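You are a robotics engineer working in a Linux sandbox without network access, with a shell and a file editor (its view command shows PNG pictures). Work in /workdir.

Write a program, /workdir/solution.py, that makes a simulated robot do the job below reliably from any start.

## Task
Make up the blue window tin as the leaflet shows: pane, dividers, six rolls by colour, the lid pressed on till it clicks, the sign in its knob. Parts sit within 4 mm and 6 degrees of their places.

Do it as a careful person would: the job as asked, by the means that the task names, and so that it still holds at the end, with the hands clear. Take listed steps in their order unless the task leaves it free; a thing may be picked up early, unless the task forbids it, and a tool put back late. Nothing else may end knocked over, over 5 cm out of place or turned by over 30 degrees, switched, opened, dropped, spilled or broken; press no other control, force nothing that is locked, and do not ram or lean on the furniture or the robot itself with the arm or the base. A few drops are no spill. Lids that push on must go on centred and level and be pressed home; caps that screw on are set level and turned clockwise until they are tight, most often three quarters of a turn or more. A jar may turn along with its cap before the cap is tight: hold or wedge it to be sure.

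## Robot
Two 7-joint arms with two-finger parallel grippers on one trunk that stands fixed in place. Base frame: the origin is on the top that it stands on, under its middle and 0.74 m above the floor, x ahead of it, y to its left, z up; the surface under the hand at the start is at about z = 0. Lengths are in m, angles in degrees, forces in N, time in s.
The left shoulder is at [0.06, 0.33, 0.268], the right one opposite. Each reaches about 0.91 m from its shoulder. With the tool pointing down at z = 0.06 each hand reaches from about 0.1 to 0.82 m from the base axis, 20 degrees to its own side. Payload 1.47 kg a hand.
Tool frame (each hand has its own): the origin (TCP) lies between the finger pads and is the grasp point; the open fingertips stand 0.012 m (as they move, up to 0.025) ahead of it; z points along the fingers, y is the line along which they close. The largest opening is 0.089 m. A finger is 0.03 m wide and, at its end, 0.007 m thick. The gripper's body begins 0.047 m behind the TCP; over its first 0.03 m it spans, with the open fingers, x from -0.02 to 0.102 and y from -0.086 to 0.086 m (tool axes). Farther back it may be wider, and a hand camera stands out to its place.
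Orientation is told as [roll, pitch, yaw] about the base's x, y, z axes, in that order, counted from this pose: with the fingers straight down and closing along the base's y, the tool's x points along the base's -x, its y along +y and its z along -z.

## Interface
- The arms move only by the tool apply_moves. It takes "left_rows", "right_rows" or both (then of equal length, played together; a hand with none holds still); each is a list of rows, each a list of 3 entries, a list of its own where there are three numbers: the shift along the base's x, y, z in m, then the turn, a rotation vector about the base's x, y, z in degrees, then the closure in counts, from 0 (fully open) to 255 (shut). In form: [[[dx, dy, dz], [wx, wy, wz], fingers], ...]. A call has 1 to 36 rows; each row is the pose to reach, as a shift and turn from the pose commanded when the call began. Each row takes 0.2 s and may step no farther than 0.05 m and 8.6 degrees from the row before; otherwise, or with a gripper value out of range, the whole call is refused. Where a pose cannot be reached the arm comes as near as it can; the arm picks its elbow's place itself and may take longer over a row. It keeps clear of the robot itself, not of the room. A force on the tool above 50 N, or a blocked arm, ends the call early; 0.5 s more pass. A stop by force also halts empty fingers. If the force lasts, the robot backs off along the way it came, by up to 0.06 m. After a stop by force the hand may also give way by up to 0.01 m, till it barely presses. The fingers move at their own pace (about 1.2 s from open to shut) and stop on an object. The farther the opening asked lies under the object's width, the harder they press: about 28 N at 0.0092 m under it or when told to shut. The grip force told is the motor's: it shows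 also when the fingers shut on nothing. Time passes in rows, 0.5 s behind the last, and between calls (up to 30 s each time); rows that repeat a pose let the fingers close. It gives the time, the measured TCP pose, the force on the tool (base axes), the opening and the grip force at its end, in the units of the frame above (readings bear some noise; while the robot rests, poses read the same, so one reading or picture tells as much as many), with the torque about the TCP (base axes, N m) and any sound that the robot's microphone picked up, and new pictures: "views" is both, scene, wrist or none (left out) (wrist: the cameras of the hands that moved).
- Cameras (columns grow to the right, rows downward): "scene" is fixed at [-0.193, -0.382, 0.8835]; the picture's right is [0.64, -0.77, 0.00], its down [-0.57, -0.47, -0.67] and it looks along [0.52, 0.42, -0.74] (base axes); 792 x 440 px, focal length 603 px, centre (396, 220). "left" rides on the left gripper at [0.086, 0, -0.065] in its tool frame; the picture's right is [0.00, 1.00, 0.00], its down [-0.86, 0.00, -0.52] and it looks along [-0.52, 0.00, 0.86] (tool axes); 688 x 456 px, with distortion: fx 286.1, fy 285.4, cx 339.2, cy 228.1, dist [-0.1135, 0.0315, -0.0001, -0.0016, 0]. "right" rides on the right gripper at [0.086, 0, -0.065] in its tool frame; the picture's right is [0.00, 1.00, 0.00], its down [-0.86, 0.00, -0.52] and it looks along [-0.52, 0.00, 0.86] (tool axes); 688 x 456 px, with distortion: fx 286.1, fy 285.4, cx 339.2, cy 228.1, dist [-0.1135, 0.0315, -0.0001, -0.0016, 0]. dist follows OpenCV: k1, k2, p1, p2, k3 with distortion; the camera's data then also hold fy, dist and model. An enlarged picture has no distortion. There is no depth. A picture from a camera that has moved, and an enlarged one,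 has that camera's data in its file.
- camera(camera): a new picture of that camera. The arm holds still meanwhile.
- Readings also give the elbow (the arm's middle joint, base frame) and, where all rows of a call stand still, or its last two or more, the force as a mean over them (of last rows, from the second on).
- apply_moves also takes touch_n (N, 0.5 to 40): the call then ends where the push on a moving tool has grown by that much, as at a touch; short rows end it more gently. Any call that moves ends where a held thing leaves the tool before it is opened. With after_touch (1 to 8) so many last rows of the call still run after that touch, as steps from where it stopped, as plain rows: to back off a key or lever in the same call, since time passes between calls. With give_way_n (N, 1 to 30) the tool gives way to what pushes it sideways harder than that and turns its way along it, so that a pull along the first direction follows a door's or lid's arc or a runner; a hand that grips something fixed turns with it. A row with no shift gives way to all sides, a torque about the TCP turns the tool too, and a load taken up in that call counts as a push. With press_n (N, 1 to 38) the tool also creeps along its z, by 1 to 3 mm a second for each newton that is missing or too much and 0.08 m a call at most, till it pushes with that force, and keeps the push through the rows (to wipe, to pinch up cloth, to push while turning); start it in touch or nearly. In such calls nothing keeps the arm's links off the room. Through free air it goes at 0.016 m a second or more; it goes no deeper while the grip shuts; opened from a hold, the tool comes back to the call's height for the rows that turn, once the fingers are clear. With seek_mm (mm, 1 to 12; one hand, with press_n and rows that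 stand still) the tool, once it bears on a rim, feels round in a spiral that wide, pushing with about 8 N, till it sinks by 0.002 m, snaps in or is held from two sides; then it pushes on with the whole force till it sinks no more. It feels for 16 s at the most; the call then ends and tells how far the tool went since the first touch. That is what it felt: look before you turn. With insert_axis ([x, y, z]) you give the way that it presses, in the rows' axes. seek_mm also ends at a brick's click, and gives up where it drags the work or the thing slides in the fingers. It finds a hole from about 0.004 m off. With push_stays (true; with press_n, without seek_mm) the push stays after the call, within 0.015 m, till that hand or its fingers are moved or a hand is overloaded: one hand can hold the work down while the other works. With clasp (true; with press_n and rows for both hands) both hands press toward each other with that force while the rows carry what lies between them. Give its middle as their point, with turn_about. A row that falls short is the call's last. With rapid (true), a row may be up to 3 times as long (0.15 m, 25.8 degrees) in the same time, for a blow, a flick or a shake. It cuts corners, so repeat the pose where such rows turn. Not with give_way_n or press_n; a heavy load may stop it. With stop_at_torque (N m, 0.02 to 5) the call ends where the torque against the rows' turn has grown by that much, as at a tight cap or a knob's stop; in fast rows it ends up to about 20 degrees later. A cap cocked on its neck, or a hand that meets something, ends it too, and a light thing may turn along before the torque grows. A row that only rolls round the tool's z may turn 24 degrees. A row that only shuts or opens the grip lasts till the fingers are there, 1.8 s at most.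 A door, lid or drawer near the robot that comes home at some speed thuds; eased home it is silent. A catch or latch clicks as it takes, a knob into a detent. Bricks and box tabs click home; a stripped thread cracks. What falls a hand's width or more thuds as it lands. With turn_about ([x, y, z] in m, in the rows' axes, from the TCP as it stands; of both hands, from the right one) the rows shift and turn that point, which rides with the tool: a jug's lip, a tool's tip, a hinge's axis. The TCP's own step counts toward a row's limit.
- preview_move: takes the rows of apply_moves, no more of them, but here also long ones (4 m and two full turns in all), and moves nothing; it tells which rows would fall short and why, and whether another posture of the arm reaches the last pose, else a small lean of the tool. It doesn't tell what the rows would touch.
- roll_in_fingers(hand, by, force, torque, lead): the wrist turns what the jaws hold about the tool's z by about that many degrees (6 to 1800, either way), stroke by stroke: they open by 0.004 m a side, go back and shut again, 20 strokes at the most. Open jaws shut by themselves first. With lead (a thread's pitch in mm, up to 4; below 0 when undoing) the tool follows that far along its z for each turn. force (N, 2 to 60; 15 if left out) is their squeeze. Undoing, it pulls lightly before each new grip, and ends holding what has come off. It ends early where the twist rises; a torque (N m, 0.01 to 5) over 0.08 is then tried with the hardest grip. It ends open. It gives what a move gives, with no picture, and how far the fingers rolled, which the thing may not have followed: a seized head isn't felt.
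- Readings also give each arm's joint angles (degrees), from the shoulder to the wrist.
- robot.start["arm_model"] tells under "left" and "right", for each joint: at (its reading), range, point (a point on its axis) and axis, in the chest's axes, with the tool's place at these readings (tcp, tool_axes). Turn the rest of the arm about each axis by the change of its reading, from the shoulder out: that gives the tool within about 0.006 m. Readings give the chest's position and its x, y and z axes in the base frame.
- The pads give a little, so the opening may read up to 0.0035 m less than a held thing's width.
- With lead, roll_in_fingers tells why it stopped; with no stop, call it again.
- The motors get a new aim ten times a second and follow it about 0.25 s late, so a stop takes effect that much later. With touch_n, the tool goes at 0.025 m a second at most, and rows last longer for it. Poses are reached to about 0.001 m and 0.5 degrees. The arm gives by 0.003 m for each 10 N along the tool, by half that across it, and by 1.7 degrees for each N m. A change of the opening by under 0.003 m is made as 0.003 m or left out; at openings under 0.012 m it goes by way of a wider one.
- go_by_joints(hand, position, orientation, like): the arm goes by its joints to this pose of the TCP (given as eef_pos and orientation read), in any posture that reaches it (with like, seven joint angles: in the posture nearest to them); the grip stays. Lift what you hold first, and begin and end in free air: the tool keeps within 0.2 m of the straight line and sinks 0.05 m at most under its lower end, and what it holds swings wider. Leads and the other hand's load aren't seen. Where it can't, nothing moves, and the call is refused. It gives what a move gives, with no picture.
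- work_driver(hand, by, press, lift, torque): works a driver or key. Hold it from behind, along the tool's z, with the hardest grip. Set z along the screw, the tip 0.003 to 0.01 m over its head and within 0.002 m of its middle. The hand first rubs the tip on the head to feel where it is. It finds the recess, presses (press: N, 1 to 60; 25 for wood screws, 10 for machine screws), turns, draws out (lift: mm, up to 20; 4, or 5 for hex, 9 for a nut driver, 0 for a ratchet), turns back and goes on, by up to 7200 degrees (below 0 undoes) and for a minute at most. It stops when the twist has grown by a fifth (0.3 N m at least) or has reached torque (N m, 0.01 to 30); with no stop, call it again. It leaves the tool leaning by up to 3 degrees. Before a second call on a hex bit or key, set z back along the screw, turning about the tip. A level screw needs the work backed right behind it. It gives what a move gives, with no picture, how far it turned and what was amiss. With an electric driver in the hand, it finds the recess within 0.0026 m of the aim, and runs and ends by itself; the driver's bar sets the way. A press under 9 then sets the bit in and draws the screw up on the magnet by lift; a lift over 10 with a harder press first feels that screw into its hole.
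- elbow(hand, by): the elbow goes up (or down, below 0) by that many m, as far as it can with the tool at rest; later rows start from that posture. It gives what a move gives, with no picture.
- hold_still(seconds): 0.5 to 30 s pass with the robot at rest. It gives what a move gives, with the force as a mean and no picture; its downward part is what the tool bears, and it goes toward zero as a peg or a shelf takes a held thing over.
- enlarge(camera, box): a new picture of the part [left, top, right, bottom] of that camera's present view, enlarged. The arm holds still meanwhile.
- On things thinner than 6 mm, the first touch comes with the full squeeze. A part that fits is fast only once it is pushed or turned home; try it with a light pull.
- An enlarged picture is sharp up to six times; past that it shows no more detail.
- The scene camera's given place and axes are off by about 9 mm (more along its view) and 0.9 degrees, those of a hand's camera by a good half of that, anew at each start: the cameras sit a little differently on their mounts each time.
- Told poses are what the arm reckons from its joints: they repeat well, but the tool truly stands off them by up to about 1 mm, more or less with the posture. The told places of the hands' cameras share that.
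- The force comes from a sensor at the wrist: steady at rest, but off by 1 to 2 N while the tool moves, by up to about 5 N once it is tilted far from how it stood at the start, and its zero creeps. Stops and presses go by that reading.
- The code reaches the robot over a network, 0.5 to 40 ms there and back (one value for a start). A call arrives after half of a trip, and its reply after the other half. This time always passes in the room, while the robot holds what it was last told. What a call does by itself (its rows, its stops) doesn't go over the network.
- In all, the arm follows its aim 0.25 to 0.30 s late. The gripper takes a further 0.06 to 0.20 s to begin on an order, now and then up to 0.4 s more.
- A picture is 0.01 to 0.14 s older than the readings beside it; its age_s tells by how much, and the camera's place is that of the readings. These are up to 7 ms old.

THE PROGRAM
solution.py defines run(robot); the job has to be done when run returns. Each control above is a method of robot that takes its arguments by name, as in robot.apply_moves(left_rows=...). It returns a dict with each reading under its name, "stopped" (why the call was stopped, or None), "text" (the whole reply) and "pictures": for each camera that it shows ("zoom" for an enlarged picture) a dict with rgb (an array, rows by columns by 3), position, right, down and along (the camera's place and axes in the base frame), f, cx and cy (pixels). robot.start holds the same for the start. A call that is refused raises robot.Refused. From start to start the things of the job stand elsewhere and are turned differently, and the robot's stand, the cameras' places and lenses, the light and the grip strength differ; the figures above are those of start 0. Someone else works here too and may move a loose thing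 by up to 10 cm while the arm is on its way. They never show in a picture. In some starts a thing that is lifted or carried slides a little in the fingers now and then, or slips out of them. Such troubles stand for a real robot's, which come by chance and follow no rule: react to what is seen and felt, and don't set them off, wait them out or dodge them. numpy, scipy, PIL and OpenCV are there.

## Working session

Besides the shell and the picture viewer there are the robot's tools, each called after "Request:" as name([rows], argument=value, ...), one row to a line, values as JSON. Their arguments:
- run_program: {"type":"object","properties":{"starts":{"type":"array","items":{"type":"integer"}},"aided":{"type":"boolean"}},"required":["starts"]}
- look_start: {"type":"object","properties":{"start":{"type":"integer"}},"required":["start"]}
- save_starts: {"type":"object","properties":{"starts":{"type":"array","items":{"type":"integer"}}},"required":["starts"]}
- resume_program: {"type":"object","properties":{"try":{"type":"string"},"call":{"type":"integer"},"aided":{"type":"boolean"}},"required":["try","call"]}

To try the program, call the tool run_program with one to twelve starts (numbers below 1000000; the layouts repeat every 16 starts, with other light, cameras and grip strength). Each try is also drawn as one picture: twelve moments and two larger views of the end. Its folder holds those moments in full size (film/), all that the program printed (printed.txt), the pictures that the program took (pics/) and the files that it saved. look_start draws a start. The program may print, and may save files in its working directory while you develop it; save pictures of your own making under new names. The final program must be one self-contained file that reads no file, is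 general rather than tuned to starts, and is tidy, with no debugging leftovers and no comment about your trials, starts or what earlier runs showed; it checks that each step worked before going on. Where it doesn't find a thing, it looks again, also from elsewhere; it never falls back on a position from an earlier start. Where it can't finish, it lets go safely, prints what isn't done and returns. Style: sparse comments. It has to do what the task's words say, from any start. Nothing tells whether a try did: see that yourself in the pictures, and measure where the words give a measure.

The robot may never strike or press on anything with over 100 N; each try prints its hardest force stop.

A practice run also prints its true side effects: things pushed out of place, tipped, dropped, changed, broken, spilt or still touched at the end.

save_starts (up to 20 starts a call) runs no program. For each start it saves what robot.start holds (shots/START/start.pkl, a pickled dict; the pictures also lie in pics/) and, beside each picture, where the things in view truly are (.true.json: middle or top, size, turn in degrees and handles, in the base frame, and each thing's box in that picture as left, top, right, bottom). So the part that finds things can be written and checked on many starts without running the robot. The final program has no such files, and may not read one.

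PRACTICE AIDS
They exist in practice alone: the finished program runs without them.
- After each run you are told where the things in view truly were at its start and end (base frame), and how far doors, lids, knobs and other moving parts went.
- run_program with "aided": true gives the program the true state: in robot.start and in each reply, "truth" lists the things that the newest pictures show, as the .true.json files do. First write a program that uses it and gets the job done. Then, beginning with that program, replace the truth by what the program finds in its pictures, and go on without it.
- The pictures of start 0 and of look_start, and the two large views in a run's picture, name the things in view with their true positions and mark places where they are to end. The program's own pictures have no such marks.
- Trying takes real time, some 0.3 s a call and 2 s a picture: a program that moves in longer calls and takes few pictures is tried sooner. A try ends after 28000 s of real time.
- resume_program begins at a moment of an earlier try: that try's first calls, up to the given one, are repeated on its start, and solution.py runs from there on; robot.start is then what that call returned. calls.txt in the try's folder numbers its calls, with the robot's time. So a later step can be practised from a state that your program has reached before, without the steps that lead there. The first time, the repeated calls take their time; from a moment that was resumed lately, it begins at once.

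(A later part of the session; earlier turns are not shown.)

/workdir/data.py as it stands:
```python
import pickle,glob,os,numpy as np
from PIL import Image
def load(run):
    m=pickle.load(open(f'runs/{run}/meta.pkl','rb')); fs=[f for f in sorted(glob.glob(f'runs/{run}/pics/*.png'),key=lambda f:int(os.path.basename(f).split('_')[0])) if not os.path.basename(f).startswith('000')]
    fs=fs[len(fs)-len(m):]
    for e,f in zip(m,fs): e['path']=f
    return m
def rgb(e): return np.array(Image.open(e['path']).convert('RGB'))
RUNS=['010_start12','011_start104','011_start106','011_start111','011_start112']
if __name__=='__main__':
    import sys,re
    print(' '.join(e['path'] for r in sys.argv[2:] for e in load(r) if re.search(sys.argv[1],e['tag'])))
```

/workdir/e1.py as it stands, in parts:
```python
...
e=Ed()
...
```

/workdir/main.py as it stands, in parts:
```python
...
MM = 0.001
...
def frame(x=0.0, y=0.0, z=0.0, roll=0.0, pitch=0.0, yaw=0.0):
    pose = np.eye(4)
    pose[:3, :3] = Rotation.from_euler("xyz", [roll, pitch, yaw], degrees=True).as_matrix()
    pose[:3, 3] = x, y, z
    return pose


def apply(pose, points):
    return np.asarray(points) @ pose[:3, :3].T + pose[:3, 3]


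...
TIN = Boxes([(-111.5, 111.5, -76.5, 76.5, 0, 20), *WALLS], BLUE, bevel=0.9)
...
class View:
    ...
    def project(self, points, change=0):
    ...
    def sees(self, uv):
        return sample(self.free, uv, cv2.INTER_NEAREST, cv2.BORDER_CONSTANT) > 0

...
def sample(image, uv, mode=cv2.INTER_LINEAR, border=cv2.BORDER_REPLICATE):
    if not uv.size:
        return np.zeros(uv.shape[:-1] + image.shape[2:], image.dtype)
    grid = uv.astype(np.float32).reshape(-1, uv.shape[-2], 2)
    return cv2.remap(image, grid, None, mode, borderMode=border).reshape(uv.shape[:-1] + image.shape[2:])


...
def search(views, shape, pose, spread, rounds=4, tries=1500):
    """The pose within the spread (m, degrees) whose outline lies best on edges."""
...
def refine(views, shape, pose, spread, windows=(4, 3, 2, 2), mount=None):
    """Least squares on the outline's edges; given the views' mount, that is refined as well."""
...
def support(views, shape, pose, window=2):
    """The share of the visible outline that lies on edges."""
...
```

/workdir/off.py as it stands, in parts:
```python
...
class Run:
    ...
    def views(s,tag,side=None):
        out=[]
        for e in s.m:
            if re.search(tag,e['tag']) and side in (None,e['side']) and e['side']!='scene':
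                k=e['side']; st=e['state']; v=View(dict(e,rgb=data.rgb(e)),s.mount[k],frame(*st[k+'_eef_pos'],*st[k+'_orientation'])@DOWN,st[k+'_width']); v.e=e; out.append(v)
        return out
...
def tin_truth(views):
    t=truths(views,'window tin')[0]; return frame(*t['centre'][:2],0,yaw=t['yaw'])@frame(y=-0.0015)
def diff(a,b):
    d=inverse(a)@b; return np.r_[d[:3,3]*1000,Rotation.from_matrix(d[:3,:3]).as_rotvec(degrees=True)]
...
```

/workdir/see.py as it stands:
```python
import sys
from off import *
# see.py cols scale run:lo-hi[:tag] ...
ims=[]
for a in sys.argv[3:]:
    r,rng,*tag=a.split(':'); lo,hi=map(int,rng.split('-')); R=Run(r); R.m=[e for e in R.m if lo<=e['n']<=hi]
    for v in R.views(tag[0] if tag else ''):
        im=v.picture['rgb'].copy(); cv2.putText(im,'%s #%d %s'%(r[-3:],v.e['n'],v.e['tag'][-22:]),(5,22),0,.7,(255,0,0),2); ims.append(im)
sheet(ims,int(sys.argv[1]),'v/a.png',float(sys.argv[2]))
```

View /workdir/v/a.png

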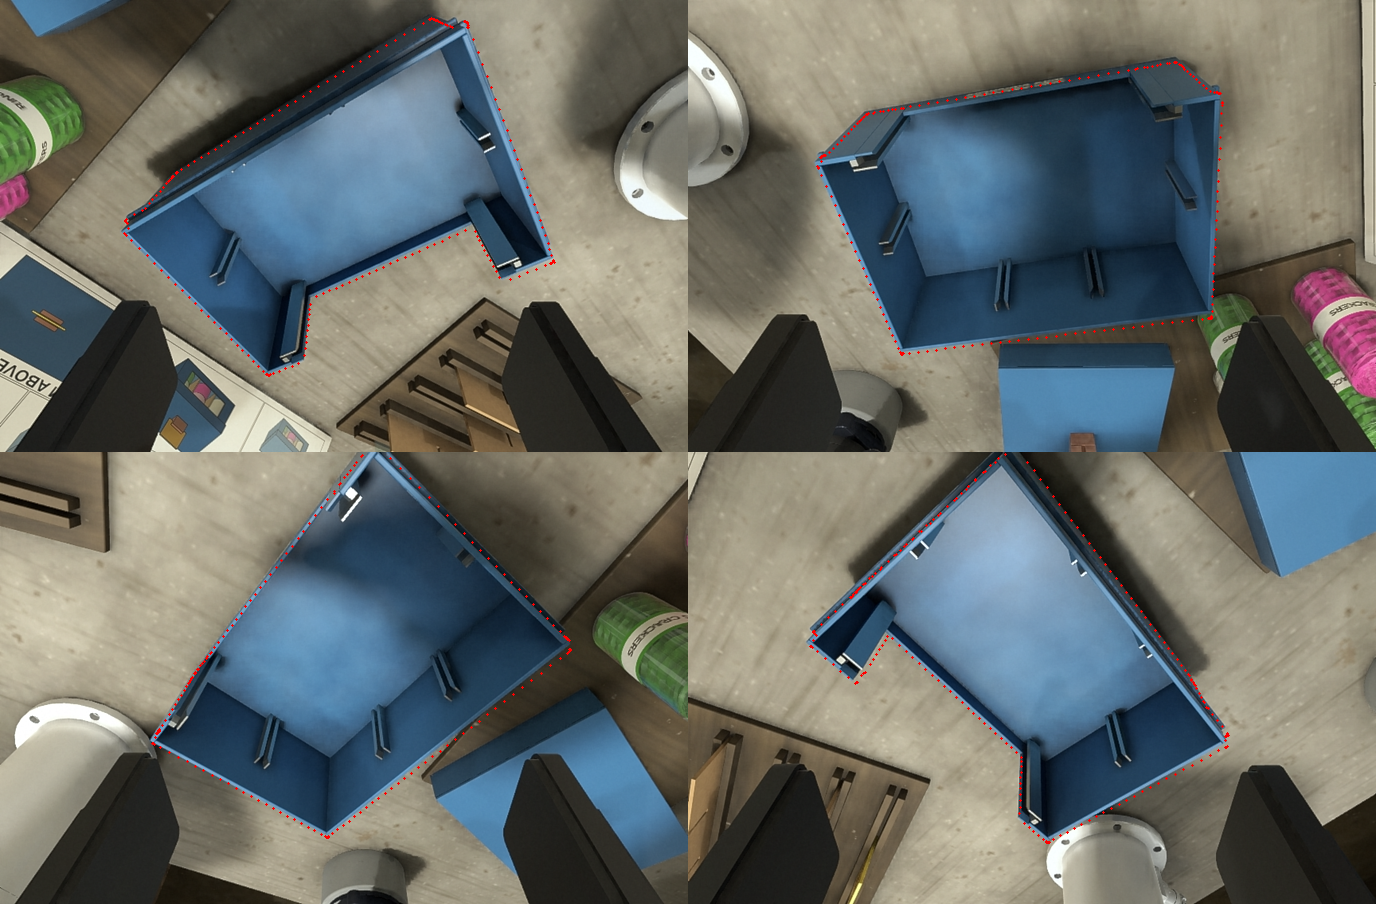

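```bash
cd /workdir && cat > t51.py <<'E'
from off import *
import glob,sys
spread=[0.012,0.012,0,0,0,4]
for name in ['037_start375','035_start366','034_start363','024_start334','034_start356','032_start352','023_start336','022_start331']:
    R=Run(name)
    for side in ['right']:
        V=R.views('calibrate',side)[-4:]; T=tin_truth(V); mount=R.mount[side]; old=mount.copy()
        print(name,side,len(V),'old',old*[1000,1000,1000,1,1,1])
        for label,start,wins in (('plain',0,(16,12,8,5,3,2,2)),('nosearch',None,(16,12,8,5,3,2,2)),('long',0,(16,16,12,12,8,8,5,5,3,3,2,2)),('+1.2',1.2,(16,12,8,5,3,2,2)),('-1.2',-1.2,(16,12,8,5,3,2,2))):
            mount[:]=0; mount[3]=start or 0; t=time.time()
            p=search(V,TIN,T,spread) if start is not None else T
            p=refine(V,TIN,p,spread,wins,mount)
            print('  ',label,'%.2f'%support(V,TIN,p),diff(T,p),mount*[1000,1000,1000,1,1,1],'%.1fs'%(time.time()-t))
E
python3 t51.py
```

```text
037_start375 right 4 old [ 0.27 -0.56  4.5  -0.56 -0.04 -0.31]
   plain 0.87 [-0.41 -0.1   0.    0.    0.    0.52] [ 1.4   2.47  6.11 -0.42 -0.03 -0.37] 0.3s
   nosearch 0.87 [-0.41 -0.1   0.    0.    0.    0.52] [ 1.4   2.46  6.11 -0.42 -0.03 -0.38] 0.1s
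   long 0.87 [-0.41 -0.1   0.    0.    0.    0.52] [ 1.4   2.47  6.11 -0.42 -0.03 -0.38] 0.3s
   +1.2 0.52 [-2.16  1.53  0.    0.    0.    0.27] [-1.72  3.48  3.91  0.07  0.7   0.38] 0.3s
   -1.2 0.87 [-0.41 -0.1   0.    0.    0.    0.52] [ 1.4   2.46  6.11 -0.42 -0.03 -0.37] 0.2s
035_start366 right 4 old [ 1.6   3.27  2.71 -0.21 -0.11 -0.17]
   plain 0.79 [ 0.49 -0.41  0.    0.    0.    0.29] [ 1.6   3.28  2.71 -0.21 -0.11 -0.17] 0.3s
   nosearch 0.79 [ 0.49 -0.41  0.    0.    0.    0.29] [ 1.6   3.27  2.71 -0.21 -0.11 -0.17] 0.1s
   long 0.79 [ 0.49 -0.41  0.    0.    0.    0.29] [ 1.6   3.27  2.71 -0.21 -0.11 -0.17] 0.3s
   +1.2 0.52 [-5.16  5.81  0.    0.    0.    0.42] [ 1.01 -3.67 -1.67 -0.2  -0.19 -0.38] 0.2s
   -1.2 0.79 [ 0.49 -0.41  0.    0.    0.    0.29] [ 1.6   3.27  2.71 -0.21 -0.11 -0.17] 0.2s
034_start363 right 4 old [-3.71  0.04  2.51  0.14  0.26 -0.24]
   plain 0.82 [ 0.15 -0.28  0.    0.    0.    0.38] [-3.72  0.04  2.51  0.14  0.26 -0.24] 0.3s
   nosearch 0.82 [ 0.15 -0.28  0.    0.    0.    0.38] [-3.72  0.04  2.51  0.14  0.26 -0.24] 0.1s
   long 0.82 [ 0.15 -0.28  0.    0.    0.    0.38] [-3.71  0.04  2.51  0.14  0.26 -0.24] 0.3s
   +1.2 0.82 [ 0.15 -0.28  0.    0.    0.    0.38] [-3.72  0.04  2.51  0.14  0.26 -0.24] 0.2s
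   -1.2 0.82 [ 0.15 -0.28  0.    0.    0.    0.38] [-3.71  0.04  2.51  0.14  0.26 -0.24] 0.2s
024_start334 right 4 old [ 4.    0.29  9.36  0.08  0.41 -0.12]
   plain 0.84 [ 0.39 -1.04  0.    0.    0.    0.11] [ 4.03  0.33  9.37  0.08  0.4  -0.11] 0.2s
   nosearch 0.84 [ 0.39 -1.04  0.    0.    0.    0.11] [ 4.03  0.33  9.37  0.08  0.41 -0.11] 0.1s
   long 0.84 [ 0.39 -1.04  0.    0.    0.    0.11] [ 4.04  0.34  9.37  0.08  0.4  -0.11] 0.3s
   +1.2 0.84 [ 0.39 -1.04  0.    0.    0.    0.11] [ 4.03  0.33  9.37  0.08  0.4  -0.11] 0.2s
   -1.2 0.84 [ 0.39 -1.04  0.    0.    0.    0.11] [ 4.03  0.33  9.37  0.08  0.4  -0.11] 0.2s
034_start356 right 4 old [ 3.13  2.68  0.68  0.02  0.15 -0.01]
   plain 0.83 [-0.28 -0.02  0.    0.    0.    0.17] [3.12 2.66 0.7  0.02 0.15 0.02] 0.2s
   nosearch 0.83 [-0.28 -0.02  0.    0.    0.    0.17] [3.12 2.66 0.7  0.02 0.15 0.02] 0.1s
   long 0.83 [-0.28 -0.02  0.    0.    0.    0.17] [3.12 2.67 0.7  0.02 0.15 0.02] 0.3s
   +1.2 0.83 [-0.28 -0.02  0.    0.    0.    0.17] [3.13 2.66 0.7  0.02 0.15 0.02] 0.2s
   -1.2 0.83 [-0.28 -0.02  0.    0.    0.    0.17] [3.12 2.66 0.7  0.02 0.15 0.02] 0.2s
032_start352 right 4 old [ 4.53 -0.17  0.59  0.59  0.33 -0.01]
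   plain 0.84 [-0.37 -0.32  0.    0.    0.   -0.11] [ 4.53 -0.16  0.57  0.59  0.33 -0.03] 0.3s
   nosearch 0.84 [-0.37 -0.32  0.    0.    0.   -0.11] [ 4.53 -0.16  0.57  0.59  0.33 -0.03] 0.1s
   long 0.84 [-0.37 -0.32  0.    0.    0.   -0.11] [ 4.53 -0.16  0.57  0.59  0.33 -0.03] 0.3s
   +1.2 0.84 [-0.37 -0.32  0.    0.    0.   -0.11] [ 4.53 -0.16  0.57  0.59  0.33 -0.03] 0.2s
   -1.2 0.84 [-0.37 -0.32  0.    0.    0.   -0.11] [ 4.53 -0.16  0.57  0.59  0.33 -0.03] 0.2sTraceback (most recent call last):
  File "/workdir/t51.py", line 7, in <module>
    V=R.views('calibrate',side)[-4:]; T=tin_truth(V); mount=R.mount[side]; old=mount.copy()
      ~~~~~~~^^^^^^^^^^^^^^^^^^
  File "/workdir/off.py", line 12, in views
    k=e['side']; st=e['state']; v=View(dict(e,rgb=data.rgb(e)),s.mount[k],frame(*st[k+'_eef_pos'],*st[k+'_orientation'])@DOWN,st[k+'_width']); v.e=e; out.append(v)
                                                  ~~~~~~~~^^^
  File "/workdir/data.py", line 8, in rgb
    def rgb(e): return np.array(Image.open(e['path']).convert('RGB'))
                                           ~^^^^^^^^
KeyError: 'path'
```

```bash
cd /workdir && for s in 374 375 376 377 378 379 380 381; do echo == $s; grep -h "MODE\|DROP\|find_fallen\|RESULT\|TROUBLE" runs/037_start$s/log.txt | cut -c1-190 | head -14; done
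```

```text
== 374
     0 MODE seat
   173 DROP long divider 0.083 [224.8 12.1 147.8][179.9 0.0 -73.0]
   173 TROUBLE #106 set_in:long_divider the long divider is not in the fingers [0.88]
   249 find_fallen:long_divider #152 [0.53, 0.53, 0.51, 0.5, 0.5, 0.5] None 
   360 DROP short divider 0.092 [218.5 48.0 159.3][179.5 15.2 17.1]
   361 TROUBLE #220 set_in:short_divider the short divider is not in the fingers [0.89]
   436 find_fallen:short_divider #267 [0.53, 0.53, 0.5, 0.45, 0.43, 0.43] [177.6 121.0 15.3][1.8 -0.2 17.4] vs truth [6.2 80.5 -14.3] tilt 23
   496 TROUBLE #297 inspect:short_divider the short divider is not where it was [0.52, 0.05, 0.17]
   566 find_fallen:short_divider #342 [0.5, 0.5, 0.48, 0.48, 0.48, 0.5] None 
   602 find_fallen:short_divider #357 [0.49, 0.47, 0.47, 0.48, 0.44, 0.45] [224.5 229.5 13.2][-3.4 7.5 102.5] vs truth [-75.3 95.7 0.6] tilt 0
   637 TROUBLE #370 inspect:short_divider the short divider is not where it was [0.4, 0.03, 0.04]
   705 find_fallen:short_divider #414 [0.49, 0.48, 0.46, 0.46, 0.46, 0.46] [172.5 120.7 15.9][3.2 -0.1 17.4] vs truth [1.4 80.8 -15.7] tilt 23
   761 TROUBLE #444 inspect:short_divider the short divider is not where it was [0.55, 0.02, 0.53]
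   835 find_fallen:short_divider #489 [0.56, 0.51, 0.52, 0.5, 0.46, 0.46] None 
== 375
     0 MODE shorts
   240 DROP short divider 4 [321.0 454.1 224.2][-176.5 -1.0 101.0]
   307 find_fallen:short_divider #173 [0.62, 0.62, 0.62, 0.62, 0.58, 0.62] [317.0 451.9 21.8][74.3 0.9 101.2] vs truth [-1.6 -2.3 -1.6] tilt 70
   379 DROP short divider 4 [362.9 522.6 225.9][-171.8 2.3 101.6]
   535 find_fallen:short_divider #296 [0.6, 0.61, 0.57, 0.57, 0.58, 0.56] [353.1 512.3 22.9][88.8 -0.9 102.1] vs truth [2.0 -1.6 0.9] tilt 94
   700 find_fallen:short_divider #384 [0.6, 0.58, 0.58, 0.6, 0.58, 0.59] [353.2 512.4 23.4][89.7 -0.7 102.2] vs truth [2.1 -1.5 1.0] tilt 94
   864 find_fallen:short_divider #472 [0.61, 0.56, 0.56, 0.61, 0.59, 0.59] [353.2 512.3 23.5][89.9 -0.6 102.2] vs truth [2.0 -1.5 1.0] tilt 94
   864 RESULT [('long divider', 1, True), ('short divider', 6, False), ('short divider', 1, False)]
== 376
     0 MODE seat
   169 DROP long divider 0.063 [239.6 -128.6 127.4][179.8 0.1 11.0]
   170 TROUBLE #98 set_in:long_divider the long divider is not in the fingers [0.97]
   249 find_fallen:long_divider #146 [0.53, 0.53, 0.53, 0.52, 0.49, 0.45] None 
   346 DROP short divider 0.082 [204.2 -134.5 147.1][180.0 0.1 -79.3]
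   347 TROUBLE #199 set_in:short_divider the short divider is not in the fingers [0.98]
   433 find_fallen:short_divider #249 [0.58, 0.54, 0.61, 0.53, 0.53, 0.5] [258.6 -69.6 58.9][91.1 -0.5 11.2] vs truth [65.3 25.3 -25.2] tilt 0
   498 TROUBLE #275 nudge:short_divider the short divider is out of reach []
   556 TROUBLE #301 nudge:short_divider the short divider is out of reach []
   612 TROUBLE #327 nudge:short_divider the short divider is out of reach []
   668 TROUBLE #353 nudge:short_divider the short divider is out of reach []
   699 RESULT [('long divider', 2, True), ('short divider', 6, False), ('short divider', 0, False), ('white roll', 0, False), ('white roll', 0, False)]
== 377
     0 MODE seat
   167 DROP long divider 0.111 [215.4 -150.4 176.2][-178.0 0.2 -65.1]
   168 TROUBLE #102 set_in:long_divider the long divider is not in the fingers [0.94]
   248 find_fallen:long_divider #150 [0.58, 0.57, 0.54, 0.53, 0.55, 0.49] [212.1 -150.7 59.5][109.7 -0.2 115.1] vs truth [1.6 25.1 16.4] tilt 0
   328 TROUBLE #187 pick:long_divider the long divider is not in the fingers [0.6]
   400 find_fallen:long_divider #232 [0.51, 0.51, 0.6, 0.51, 0.33, 0.47] [185.4 -160.1 14.3][37.4 -0.3 115.6] vs truth [4.5 15.4 -6.0] tilt 0
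   475 TROUBLE #270 pick:long_divider the long divider is askew or not alone in the fingers [0.6]
   540 TROUBLE #311 pick:long_divider the long divider is askew or not alone in the fingers [0.56]
   714 DROP short divider 0.123 [226.9 -185.1 188.5][178.1 -0.2 24.9]
   715 TROUBLE #403 set_in:short_divider the short divider is not in the fingers [0.86]
   806 TROUBLE #455 inspect:short_divider the short divider is not where it was [0.62, 0.27, 0.33]
   879 find_fallen:short_divider #500 [0.5, 0.47, 0.47, 0.45, 0.47, 0.46] None 
  1076 DROP white roll 0.087 [213.9 -231.2 194.1][179.9 14.9 25.2]
  1077 TROUBLE #606 set_in:white_roll the white roll is not in the fingers [0.91]
== 378
     0 MODE shorts
   254 DROP short divider 3 [333.9 438.9 224.7][-179.8 -2.9 82.1]
   319 find_fallen:short_divider #170 [0.67, 0.67, 0.64, 0.63, 0.62, 0.62] [282.8 447.1 38.5][105.4 1.3 81.4] vs truth [-1.1 -1.0 -0.0] tilt 70
   391 DROP short divider 5 [389.5 492.7 235.6][-178.0 -4.6 82.0]
   459 TROUBLE #239 pick:short_divider the short divider is not in the fingers [0.75]
   535 find_fallen:short_divider #283 [0.61, 0.7, 0.61, 0.65, 0.62, 0.61] [284.2 447.5 38.6][105.7 1.2 81.3] vs truth [-1.5 -0.7 1.3] tilt 70
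   831 find_fallen:short_divider #426 [0.59, 0.77, 0.77, 0.77, 0.79, 0.79] [393.2 494.7 28.7][93.3 0.1 81.8] vs truth [-0.0 3.2 1.7] tilt 90
   905 TROUBLE #457 pick:short_divider the short divider is not in the fingers [0.91]
   970 find_fallen:short_divider #495 [0.73, 0.71, 0.74, 0.72, 0.71, 0.71] [403.5 493.5 28.7][93.4 0.1 82.0] vs truth [-0.1 3.2 2.0] tilt 90
  1130 RESULT [('long divider', 1, True), ('short divider', 4, True), ('short divider', 3, True)]
== 379
     0 MODE seat
   177 DROP long divider 0.123 [223.4 74.7 187.6][-177.4 0.0 -14.6]
   177 TROUBLE #104 set_in:long_divider the long divider is not in the fingers [0.87]
   253 find_fallen:long_divider #150 [0.59, 0.59, 0.56, 0.56, 0.57, 0.56] [216.9 108.6 13.4][-35.1 -0.2 165.1] vs truth [15.5 -14.4 -4.9] tilt 0
   332 TROUBLE #189 pick:long_divider the hand met something beside the long divider [0.78]
   402 TROUBLE #231 pick:long_divider the hand met something beside the long divider [0.68]
   471 TROUBLE #273 pick:long_divider the hand met something beside the long divider [0.79]
   715 DROP short divider 0.123 [254.2 52.0 190.6][-178.0 25.1 -104.5]
   716 TROUBLE #415 set_in:short_divider the short divider is not in the fingers [0.85]
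   790 find_fallen:short_divider #460 [0.59, 0.56, 0.53, 0.52, 0.51, 0.52] [201.6 108.0 15.1][-37.0 -1.0 165.1] vs truth [64.3 -14.2 -5.3] tilt 0
   875 TROUBLE #499 pick:short_divider the hand met something beside the short divider [0.68]
   925 TROUBLE #532 inspect:short_divider the short divider is not where it was [0.73, 0.65, 0.69]
  1002 find_fallen:short_divider #576 [0.55, 0.55, 0.52, 0.56, 0.5, 0.48] [192.6 74.7 59.3][102.3 -0.3 165.2] vs truth [64.9 25.7 19.4] tilt 0
  1069 TROUBLE #609 nudge:short_divider the short divider is out of reach []
== 380
     0 MODE seat
   170 DROP long divider 0.050 [271.9 12.3 115.1][-179.9 -0.1 -13.8]
   171 TROUBLE #98 set_in:long_divider the long divider is not in the fingers [0.95]
   245 find_fallen:long_divider #142 [0.59, 0.56, 0.56, 0.53, 0.56, 0.5] [279.3 44.2 14.7][-36.2 -0.3 166.4] vs truth [-0.1 -14.9 -4.4] tilt 0
   290 TROUBLE #164 inspect:long_divider the long divider is not where it was [0.58, 0.77, 0.75]
   366 find_fallen:long_divider #207 [0.56, 0.57, 0.54, 0.51, 0.5, 0.51] [264.6 -16.3 14.2][34.5 -0.2 166.3] vs truth [-0.0 15.6 -4.3] tilt 0
   556 DROP short divider 0.092 [305.7 1.8 156.6][-178.6 -0.2 -103.1]
   557 TROUBLE #306 set_in:short_divider the short divider is not in the fingers [0.91]
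   628 find_fallen:short_divider #348 [0.54, 0.54, 0.52, 0.52, 0.54, 0.5] None 
   842 DROP white roll 0.076 [333.3 -40.5 180.0][179.9 -0.1 76.6]
   842 TROUBLE #463 set_in:white_roll the white roll is not in the fingers [0.88]
   914 find_fallen:white_roll #504 [0.94, 0.35, 0.37, 0.38, 0.34, 0.38] [333.6 -40.1 53.0][0.0 0.0 0.0] vs truth [0.6 -0.1 -0.0] tilt 0
  1172 RESULT [('long divider', 3, True), ('short divider', 2, True), ('short divider', 1, True), ('white roll', 2, True), ('white roll', 1, True)]
== 381
     0 MODE seat
   151 DROP long divider 0.101 [333.5 187.2 165.5][179.3 0.1 28.5]
   152 TROUBLE #88 set_in:long_divider the long divider is not in the fingers [0.87]
   222 find_fallen:long_divider #130 [0.57, 0.57, 0.52, 0.5, 0.49, 0.51] [342.2 157.6 12.7][-32.3 0.1 28.7] vs truth [-7.3 -13.7 -3.4] tilt 0
   348 TROUBLE #202 lower the long divider catches on something []
   391 TROUBLE #232 lower the long divider catches on something []
   541 DROP short divider 0.077 [302.7 163.6 141.8][180.0 0.0 -60.8]
   542 TROUBLE #311 set_in:short_divider the short divider is not in the fingers [0.91]
   609 find_fallen:short_divider #353 [0.6, 0.59, 0.54, 0.55, 0.55, 0.55] [256.2 -41.7 0.3][82.4 -3.0 172.1] vs truth [16.5 -4.7 -183.7] tilt 0
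   754 TROUBLE #418 nudge:short_divider the fingers met something over the short divider []
  1028 TROUBLE #554 pick:short_divider the hand met something beside the short divider [0.56]
  1068 TROUBLE #580 inspect:short_divider the short divider is not where it was [0.47, 0.5, 0.5]
  1140 find_fallen:short_divider #623 [0.5, 0.5, 0.5, 0.44, 0.44, 0.34] None 
  1317 DROP white roll 0.123 [255.5 175.9 227.0][-179.1 -0.1 119.1]
```

```bash
cd /workdir && cat data.py; cat > t52.py <<'E'
from off import *
import glob
class FR: pass
plates={'long_divider':(214,56),'short_divider':(136,56),'sign':(70,55),'pane':(170,84)}
for d in sorted(glob.glob('runs/0[23]*')):
    name=d[5:]
    if not os.path.exists(d+'/log.txt'): continue
    L=[l for l in open(d+'/log.txt') if 'find_fallen:' in l and 'vs truth' in l and 'TROUBLE' not in l]
    if not L: continue
    try: R=Run(name)
    except Exception as e: continue
    allm=R.m
    for l in L:
        m=re.search(r'find_fallen:(\S+) #(\d+) \[(.*?)\] \[(.*?)\]\[(.*?)\] vs truth \[(.*?)\] tilt (\d+)',l)
        if not m or m[1] not in plates: continue
        n=int(m[2]); pose=frame(*np.array(m[4].split(),float)/1000,*map(float,m[5].split())); err=np.linalg.norm(np.array(m[6].split(),float))
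        R.m=[e for e in allm if e['n']<=n and e['tag']=='find_again:'+m[1]][-4:]
        if not R.m or any('path' not in e for e in R.m): continue
        V=R.views(''); Lg,H=plates[m[1]]
        pts=np.array(list(product(np.linspace(-.4,.4,8)*Lg,[0],np.linspace(.15,.85,4)*H)))*MM
        vals=[]
        for v in V:
            uv=v.project(apply(pose,pts)); vals+=list(sample(v.log,uv)[v.sees(uv)])
        vals=np.array(vals).reshape(-1,3); rg=vals[:,0]-vals[:,1]; gb=vals[:,1]-vals[:,2]
        if not len(vals): continue
        print(name[:3],name[-3:],m[1][:5],'TRUE ' if err<9 else 'false','%.0f'%err,'score',max(map(float,m[3].split(','))),'rg',np.percentile(rg,[25,50,75]),'gb',np.percentile(gb,[25,50,75]),'br',np.percentile(vals.mean(1),[25,50,75]),'tan %.2f'%np.mean((rg>0.12)&(gb>0.15)))
E
python3 t52.py | sort -k3,4
```

```text
import pickle,glob,os,numpy as np
from PIL import Image
def load(run):
    m=pickle.load(open(f'runs/{run}/meta.pkl','rb')); fs=[f for f in sorted(glob.glob(f'runs/{run}/pics/*.png'),key=lambda f:int(os.path.basename(f).split('_')[0])) if not os.path.basename(f).startswith('000')]
    fs=fs[len(fs)-len(m):]
    for e,f in zip(m,fs): e['path']=f
    return m
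def rgb(e): return np.array(Image.open(e['path']).convert('RGB'))
RUNS=['010_start12','011_start104','011_start106','011_start111','011_start112']
if __name__=='__main__':
    import sys,re
    print(' '.join(e['path'] for r in sys.argv[2:] for e in load(r) if re.search(sys.argv[1],e['tag'])))
021 323 long_ TRUE  1 score 0.95 rg [0.22 0.22 0.25] gb [0.38 0.39 0.41] br [4.56 4.92 5.04] tan 0.99
024 337 long_ TRUE  1 score 0.89 rg [0.18 0.19 0.2 ] gb [0.31 0.32 0.32] br [4.78 4.95 5.12] tan 0.94
034 356 long_ TRUE  2 score 0.62 rg [0.19 0.2  0.23] gb [0.36 0.36 0.38] br [4.64 5.04 5.12] tan 0.98
034 358 long_ TRUE  2 score 0.65 rg [0.2  0.2  0.23] gb [0.34 0.35 0.37] br [4.72 5.04 5.22] tan 1.00
034 359 long_ TRUE  3 score 0.86 rg [0.21 0.22 0.24] gb [0.34 0.36 0.36] br [4.92 5.09 5.26] tan 1.00
034 361 long_ TRUE  2 score 0.68 rg [0.22 0.22 0.25] gb [0.36 0.38 0.4 ] br [4.68 5.01 5.12] tan 0.99
035 358 long_ TRUE  1 score 0.65 rg [0.2  0.21 0.23] gb [0.34 0.35 0.37] br [4.74 5.09 5.23] tan 1.00
035 360 long_ TRUE  1 score 0.73 rg [0.23 0.24 0.26] gb [0.37 0.39 0.4 ] br [4.75 5.08 5.29] tan 0.96
035 366 long_ TRUE  1 score 0.81 rg [0.16 0.17 0.19] gb [0.32 0.33 0.34] br [4.43 4.75 5.01] tan 0.97
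035 366 long_ TRUE  2 score 0.72 rg [0.16 0.16 0.19] gb [0.33 0.35 0.36] br [4.61 4.96 5.06] tan 0.98
035 366 long_ TRUE  2 score 0.76 rg [0.16 0.17 0.19] gb [0.34 0.35 0.37] br [4.6  4.81 5.1 ] tan 0.94
035 366 long_ TRUE  2 score 0.94 rg [0.16 0.18 0.19] gb [0.33 0.34 0.35] br [4.47 4.61 5.14] tan 0.88
035 367 long_ TRUE  2 score 0.69 rg [0.26 0.26 0.28] gb [0.39 0.4  0.41] br [4.63 4.87 5.02] tan 0.98
035 367 long_ TRUE  2 score 0.69 rg [0.26 0.26 0.28] gb [0.39 0.4  0.41] br [4.68 4.91 5.05] tan 0.98
035 367 long_ TRUE  3 score 0.68 rg [0.26 0.26 0.28] gb [0.39 0.39 0.41] br [4.58 4.94 5.05] tan 1.00
036 356 long_ TRUE  2 score 0.8 rg [0.19 0.2  0.22] gb [0.35 0.36 0.38] br [4.64 4.89 5.07] tan 1.00
036 358 long_ TRUE  3 score 0.58 rg [0.2  0.2  0.23] gb [0.34 0.35 0.37] br [4.78 5.02 5.16] tan 1.00
036 366 long_ TRUE  1 score 0.75 rg [0.15 0.16 0.18] gb [0.32 0.34 0.35] br [4.72 4.93 5.19] tan 0.96
036 366 long_ TRUE  3 score 0.74 rg [0.16 0.16 0.18] gb [0.32 0.34 0.35] br [4.74 4.99 5.16] tan 0.97
036 367 long_ TRUE  3 score 0.66 rg [0.26 0.26 0.28] gb [0.39 0.39 0.41] br [4.65 4.98 5.05] tan 1.00
036 369 long_ TRUE  3 score 0.7 rg [0.21 0.22 0.25] gb [0.34 0.35 0.37] br [4.66 4.98 5.16] tan 1.00
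036 370 long_ TRUE  2 score 0.74 rg [0.22 0.22 0.25] gb [0.37 0.38 0.4 ] br [4.73 5.   5.18] tan 1.00
036 371 long_ TRUE  3 score 0.8 rg [0.24 0.26 0.28] gb [0.36 0.38 0.4 ] br [4.77 4.98 5.21] tan 0.98
036 373 long_ TRUE  2 score 0.89 rg [0.22 0.23 0.24] gb [0.32 0.37 0.41] br [4.38 4.49 4.67] tan 1.00
037 377 long_ false 17 score 0.6 rg [-0.26 -0.1   0.16] gb [-0.21 -0.11  0.21] br [4.13 4.78 5.09] tan 0.33
037 377 long_ false 30 score 0.58 rg [-0.34 -0.29 -0.19] gb [-0.23 -0.2  -0.14] br [4.31 4.65 4.95] tan 0.17
037 379 long_ false 22 score 0.59 rg [-0.3  -0.22  0.18] gb [-0.23 -0.18  0.26] br [4.09 4.67 4.85] tan 0.36
037 380 long_ false 16 score 0.57 rg [-0.26 -0.16  0.17] gb [-0.2  -0.12  0.24] br [3.93 4.28 4.66] tan 0.30
037 380 long_ false 16 score 0.59 rg [-0.27 -0.19  0.19] gb [-0.18 -0.13  0.28] br [4.23 4.6  4.8 ] tan 0.30
037 381 long_ false 16 score 0.57 rg [-0.35 -0.21  0.11] gb [-0.24 -0.15  0.22] br [3.93 4.33 4.65] tan 0.18
029 350 pane TRUE  1 score 0.96 rg [0.05 0.06 0.1 ] gb [0.15 0.17 0.22] br [4.76 4.81 4.86] tan 0.02
033 350 pane TRUE  1 score 0.97 rg [0.05 0.07 0.1 ] gb [0.16 0.17 0.23] br [4.8  4.9  4.96] tan 0.02
034 356 pane TRUE  0 score 0.97 rg [-0.03 -0.03 -0.03] gb [0.11 0.11 0.12] br [4.83 4.9  5.  ] tan 0.00
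034 358 pane TRUE  1 score 0.98 rg [-0.01  0.01  0.05] gb [0.1  0.12 0.16] br [4.71 4.81 4.88] tan 0.00
034 359 pane TRUE  1 score 0.97 rg [0.01 0.02 0.06] gb [0.1  0.12 0.17] br [4.72 4.81 4.89] tan 0.00
034 360 pane TRUE  1 score 0.85 rg [-0.    0.01  0.01] gb [0.12 0.13 0.13] br [4.92 5.01 5.16] tan 0.00
034 360 pane TRUE  1 score 0.85 rg [-0.    0.01  0.01] gb [0.12 0.13 0.13] br [4.98 5.06 5.21] tan 0.00
034 360 pane TRUE  1 score 0.85 rg [0.   0.01 0.01] gb [0.12 0.13 0.13] br [4.97 5.05 5.19] tan 0.00
034 360 pane TRUE  1 score 0.85 rg [0.   0.01 0.02] gb [0.12 0.13 0.13] br [5.   5.08 5.18] tan 0.00
034 361 pane TRUE  1 score 0.96 rg [-0.01 -0.    0.01] gb [0.12 0.13 0.14] br [4.73 4.81 4.94] tan 0.00
035 356 pane TRUE  1 score 0.97 rg [-0.03 -0.02 -0.02] gb [0.11 0.12 0.12] br [4.83 4.87 5.  ] tan 0.00
035 356 pane TRUE  1 score 0.98 rg [-0.03 -0.03 -0.02] gb [0.11 0.12 0.12] br [4.82 4.95 5.03] tan 0.00
035 356 pane TRUE  2 score 0.92 rg [-0.03 -0.03 -0.02] gb [0.11 0.12 0.12] br [4.83 4.95 5.02] tan 0.00
035 358 pane TRUE  1 score 0.97 rg [-0.01  0.01  0.04] gb [0.09 0.11 0.16] br [4.7  4.81 4.88] tan 0.00
035 360 pane TRUE  0 score 0.84 rg [0.   0.01 0.01] gb [0.12 0.12 0.13] br [4.95 5.04 5.18] tan 0.00
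035 360 pane TRUE  1 score 0.86 rg [0.   0.01 0.01] gb [0.12 0.13 0.14] br [4.98 5.1  5.16] tan 0.00
035 365 pane TRUE  1 score 0.97 rg [0.01 0.02 0.06] gb [0.12 0.14 0.18] br [4.76 4.85 4.97] tan 0.00
035 366 pane TRUE  1 score 0.97 rg [-0.05 -0.04 -0.  ] gb [0.08 0.1  0.14] br [4.69 4.75 4.81] tan 0.00
035 367 pane TRUE  0 score 0.97 rg [0.05 0.06 0.1 ] gb [0.14 0.16 0.2 ] br [4.58 4.73 4.8 ] tan 0.05
036 356 pane TRUE  1 score 0.97 rg [-0.03 -0.02 -0.02] gb [0.11 0.12 0.12] br [4.83 4.86 4.95] tan 0.00
036 358 pane TRUE  0 score 0.97 rg [-0.01  0.01  0.05] gb [0.1  0.12 0.16] br [4.71 4.82 4.88] tan 0.00
036 366 pane TRUE  2 score 0.97 rg [-0.05 -0.04 -0.01] gb [0.08 0.1  0.14] br [4.64 4.71 4.79] tan 0.00
036 367 pane TRUE  1 score 0.82 rg [0.03 0.04 0.05] gb [0.12 0.14 0.14] br [4.69 4.81 4.86] tan 0.00
036 369 pane TRUE  1 score 0.97 rg [0.   0.02 0.05] gb [0.1  0.12 0.16] br [4.66 4.77 4.83] tan 0.00
036 370 pane TRUE  1 score 0.97 rg [-0.01 -0.    0.  ] gb [0.13 0.14 0.15] br [4.79 4.92 5.04] tan 0.00
036 370 pane TRUE  1 score 0.98 rg [-0.01 -0.    0.  ] gb [0.13 0.14 0.15] br [4.85 4.92 5.08] tan 0.00
036 371 pane TRUE  1 score 0.96 rg [0.04 0.05 0.09] gb [0.12 0.14 0.19] br [4.67 4.78 4.85] tan 0.02
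036 373 pane TRUE  2 score 0.95 rg [-0.02 -0.02 -0.01] gb [0.11 0.12 0.12] br [4.82 4.88 4.98] tan 0.00
021 321 pane false 83 score 0.65 rg [-0.37 -0.31 -0.26] gb [-0.26 -0.21 -0.18] br [3.92 4.17 4.42] tan 0.00
021 321 pane false 93 score 0.73 rg [-0.39 -0.33 -0.22] gb [-0.28 -0.22 -0.16] br [3.94 4.12 4.41] tan 0.00
021 321 pane false 94 score 0.7 rg [-0.4  -0.33 -0.23] gb [-0.27 -0.2  -0.16] br [3.97 4.15 4.36] tan 0.00
021 325 pane false 129 score 0.59 rg [-0.46 -0.35 -0.25] gb [-0.35 -0.26 -0.18] br [3.88 4.24 4.47] tan 0.00
021 325 pane false 132 score 0.54 rg [-0.46 -0.34 -0.25] gb [-0.34 -0.27 -0.18] br [3.86 4.19 4.46] tan 0.00
021 320 short TRUE  1 score 0.78 rg [0.2  0.2  0.23] gb [0.34 0.35 0.37] br [4.9  5.11 5.25] tan 1.00
021 320 short TRUE  4 score 0.66 rg [0.2  0.21 0.23] gb [0.33 0.36 0.39] br [4.58 4.73 4.99] tan 0.96
021 324 short TRUE  1 score 0.94 rg [0.22 0.23 0.24] gb [0.38 0.39 0.4 ] br [4.32 4.81 5.07] tan 1.00
021 324 short TRUE  2 score 0.93 rg [0.22 0.23 0.24] gb [0.38 0.39 0.39] br [4.4  4.88 5.05] tan 1.00
024 335 short TRUE  3 score 0.87 rg [0.23 0.24 0.24] gb [0.37 0.37 0.39] br [4.98 5.12 5.15] tan 1.00
024 335 short TRUE  4 score 0.71 rg [0.23 0.24 0.25] gb [0.37 0.38 0.4 ] br [4.88 5.15 5.18] tan 1.00
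025 341 short TRUE  2 score 0.76 rg [0.21 0.22 0.23] gb [0.35 0.36 0.38] br [4.87 4.98 5.19] tan 1.00
025 341 short TRUE  2 score 0.87 rg [0.21 0.21 0.22] gb [0.35 0.36 0.38] br [4.88 4.98 5.12] tan 1.00
026 341 short TRUE  3 score 0.84 rg [0.21 0.22 0.22] gb [0.36 0.37 0.38] br [4.95 4.99 5.1 ] tan 1.00
027 341 short TRUE  2 score 0.87 rg [0.21 0.22 0.22] gb [0.36 0.37 0.38] br [4.94 4.99 5.13] tan 1.00
035 358 short TRUE  2 score 0.65 rg [0.19 0.2  0.21] gb [0.32 0.34 0.35] br [4.95 5.06 5.22] tan 1.00
035 358 short TRUE  3 score 0.64 rg [0.19 0.2  0.21] gb [0.32 0.33 0.35] br [4.97 5.09 5.24] tan 1.00
036 358 short TRUE  2 score 0.61 rg [0.2  0.21 0.21] gb [0.33 0.34 0.35] br [4.92 5.05 5.2 ] tan 1.00
036 358 short TRUE  2 score 0.64 rg [0.19 0.2  0.21] gb [0.32 0.33 0.35] br [4.92 5.13 5.26] tan 1.00
036 367 short TRUE  3 score 0.69 rg [0.25 0.26 0.27] gb [0.38 0.39 0.4 ] br [4.81 5.12 5.16] tan 1.00
036 370 short TRUE  3 score 0.76 rg [0.22 0.22 0.24] gb [0.37 0.38 0.4 ] br [4.93 5.21 5.26] tan 1.00
037 375 short TRUE  3 score 0.6 rg [0.19 0.19 0.2 ] gb [0.36 0.37 0.38] br [4.99 5.23 5.27] tan 1.00
037 375 short TRUE  3 score 0.61 rg [0.19 0.19 0.2 ] gb [0.36 0.36 0.38] br [4.95 5.2  5.24] tan 1.00
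037 375 short TRUE  3 score 0.61 rg [0.19 0.19 0.21] gb [0.36 0.37 0.38] br [4.98 5.25 5.3 ] tan 1.00
037 375 short TRUE  3 score 0.62 rg [0.19 0.2  0.21] gb [0.35 0.37 0.38] br [4.88 5.17 5.33] tan 1.00
037 378 short TRUE  1 score 0.67 rg [0.24 0.25 0.27] gb [0.39 0.4  0.41] br [4.87 5.16 5.31] tan 1.00
037 378 short TRUE  2 score 0.7 rg [0.24 0.26 0.28] gb [0.39 0.41 0.42] br [4.8  4.99 5.29] tan 1.00
037 378 short TRUE  4 score 0.74 rg [0.18 0.24 0.26] gb [0.38 0.39 0.39] br [5.02 5.23 5.35] tan 1.00
037 378 short TRUE  4 score 0.79 rg [0.21 0.23 0.26] gb [0.37 0.38 0.39] br [5.   5.31 5.33] tan 1.00
021 320 short false 9 score 0.63 rg [0.19 0.2  0.23] gb [0.34 0.35 0.39] br [4.72 5.03 5.12] tan 0.93
037 374 short false 122 score 0.48 rg [0.11 0.12 0.14] gb [0.18 0.2  0.37] br [4.13 4.45 4.58] tan 0.57
037 374 short false 122 score 0.49 rg [0.11 0.12 0.14] gb [0.19 0.21 0.36] br [4.17 4.44 4.52] tan 0.59
037 374 short false 70 score 0.64 rg [-0.3  -0.01  0.17] gb [-0.23 -0.05  0.26] br [4.2  4.6  4.78] tan 0.35
037 374 short false 82 score 0.49 rg [-0.39 -0.06  0.04] gb [-0.27 -0.04  0.09] br [3.91 4.26 4.59] tan 0.02
037 374 short false 82 score 0.53 rg [-0.4  -0.14  0.03] gb [-0.28 -0.11  0.09] br [3.79 4.23 4.56] tan 0.01
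037 376 short false 74 score 0.61 rg [-0.32 -0.23 -0.07] gb [-0.23 -0.19 -0.07] br [4.05 4.63 4.75] tan 0.24
037 379 short false 66 score 0.59 rg [-0.26 -0.18  0.18] gb [-0.19 -0.13  0.25] br [4.   4.37 4.59] tan 0.39
037 379 short false 72 score 0.56 rg [-0.28 -0.24 -0.03] gb [-0.21 -0.18 -0.02] br [4.21 4.43 4.61] tan 0.22
037 381 short false 184 score 0.6 rg [0.03 0.05 0.06] gb [0.13 0.15 0.16] br [4.32 4.54 4.64] tan 0.00
021 322 sign TRUE  2 score 0.96 rg [0.12 0.14 0.21] gb [0.56 0.75 0.89] br [4.78 4.85 5.14] tan 0.76
035 368 sign TRUE  1 score 0.99 rg [0.01 0.12 0.19] gb [0.42 0.56 0.75] br [5.14 5.23 5.44] tan 0.51
```

```bash
cd /workdir && python3 see.py 4 0.5 037_start374:250-267 037_start377:485-500 037_start379:445-460 037_start381:338-353; python3 - <<'E'
from off import *
for r,n in (('037_start374',267),('037_start377',500),('037_start379',460),('037_start381',353)):
    R=Run(r); e=[e for e in R.m if e['n']<=n][-1]
    for t in e['truth']:
        if 'divider' in t['name'] or 'window tin' in t['name']: print(r,{k:v for k,v in t.items() if k in('name','centre','tilt','yaw')})
E
```

```text
037_start374 {'name': 'blue window tin', 'centre': [0.221, 0.011, 0.045], 'yaw': -73.0, 'tilt': 0}
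037_start374 {'name': 'long divider', 'centre': [0.223, 0.012, 0.032], 'yaw': -73.0, 'tilt': 0}
037_start374 {'name': 'short divider', 'centre': [0.196, 0.041, 0.055], 'yaw': 17.0, 'tilt': 23}
037_start374 {'name': 'short divider', 'centre': [0.299, 0.327, 0.036], 'yaw': -81.0, 'tilt': 0}
037_start377 {'name': 'blue window tin', 'centre': [0.214, -0.152, 0.045], 'yaw': 115.0, 'tilt': 0}
037_start377 {'name': 'long divider', 'centre': [0.212, -0.153, 0.032], 'yaw': -65.0, 'tilt': 0}
037_start377 {'name': 'short divider', 'centre': [0.301, 0.138, 0.036], 'yaw': -88.0, 'tilt': 0}
037_start377 {'name': 'short divider', 'centre': [0.227, -0.185, 0.032], 'yaw': 25.0, 'tilt': 0}
037_start379 {'name': 'blue window tin', 'centre': [0.222, 0.071, 0.045], 'yaw': 165.0, 'tilt': 0}
037_start379 {'name': 'long divider', 'centre': [0.222, 0.069, 0.032], 'yaw': 165.0, 'tilt': 0}
037_start379 {'name': 'short divider', 'centre': [0.256, 0.061, 0.032], 'yaw': -105.0, 'tilt': 0}
037_start379 {'name': 'short divider', 'centre': [0.283, 0.431, 0.036], 'yaw': -79.0, 'tilt': 0}
037_start381 {'name': 'blue window tin', 'centre': [0.336, 0.179, 0.045], 'yaw': 29.0, 'tilt': 0}
037_start381 {'name': 'long divider', 'centre': [0.334, 0.181, 0.032], 'yaw': -151.0, 'tilt': 0}
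037_start381 {'name': 'short divider', 'centre': [0.369, 0.434, 0.036], 'yaw': -87.0, 'tilt': 0}
037_start381 {'name': 'short divider', 'centre': [0.303, 0.163, 0.032], 'yaw': 119.0, 'tilt': 0}
```

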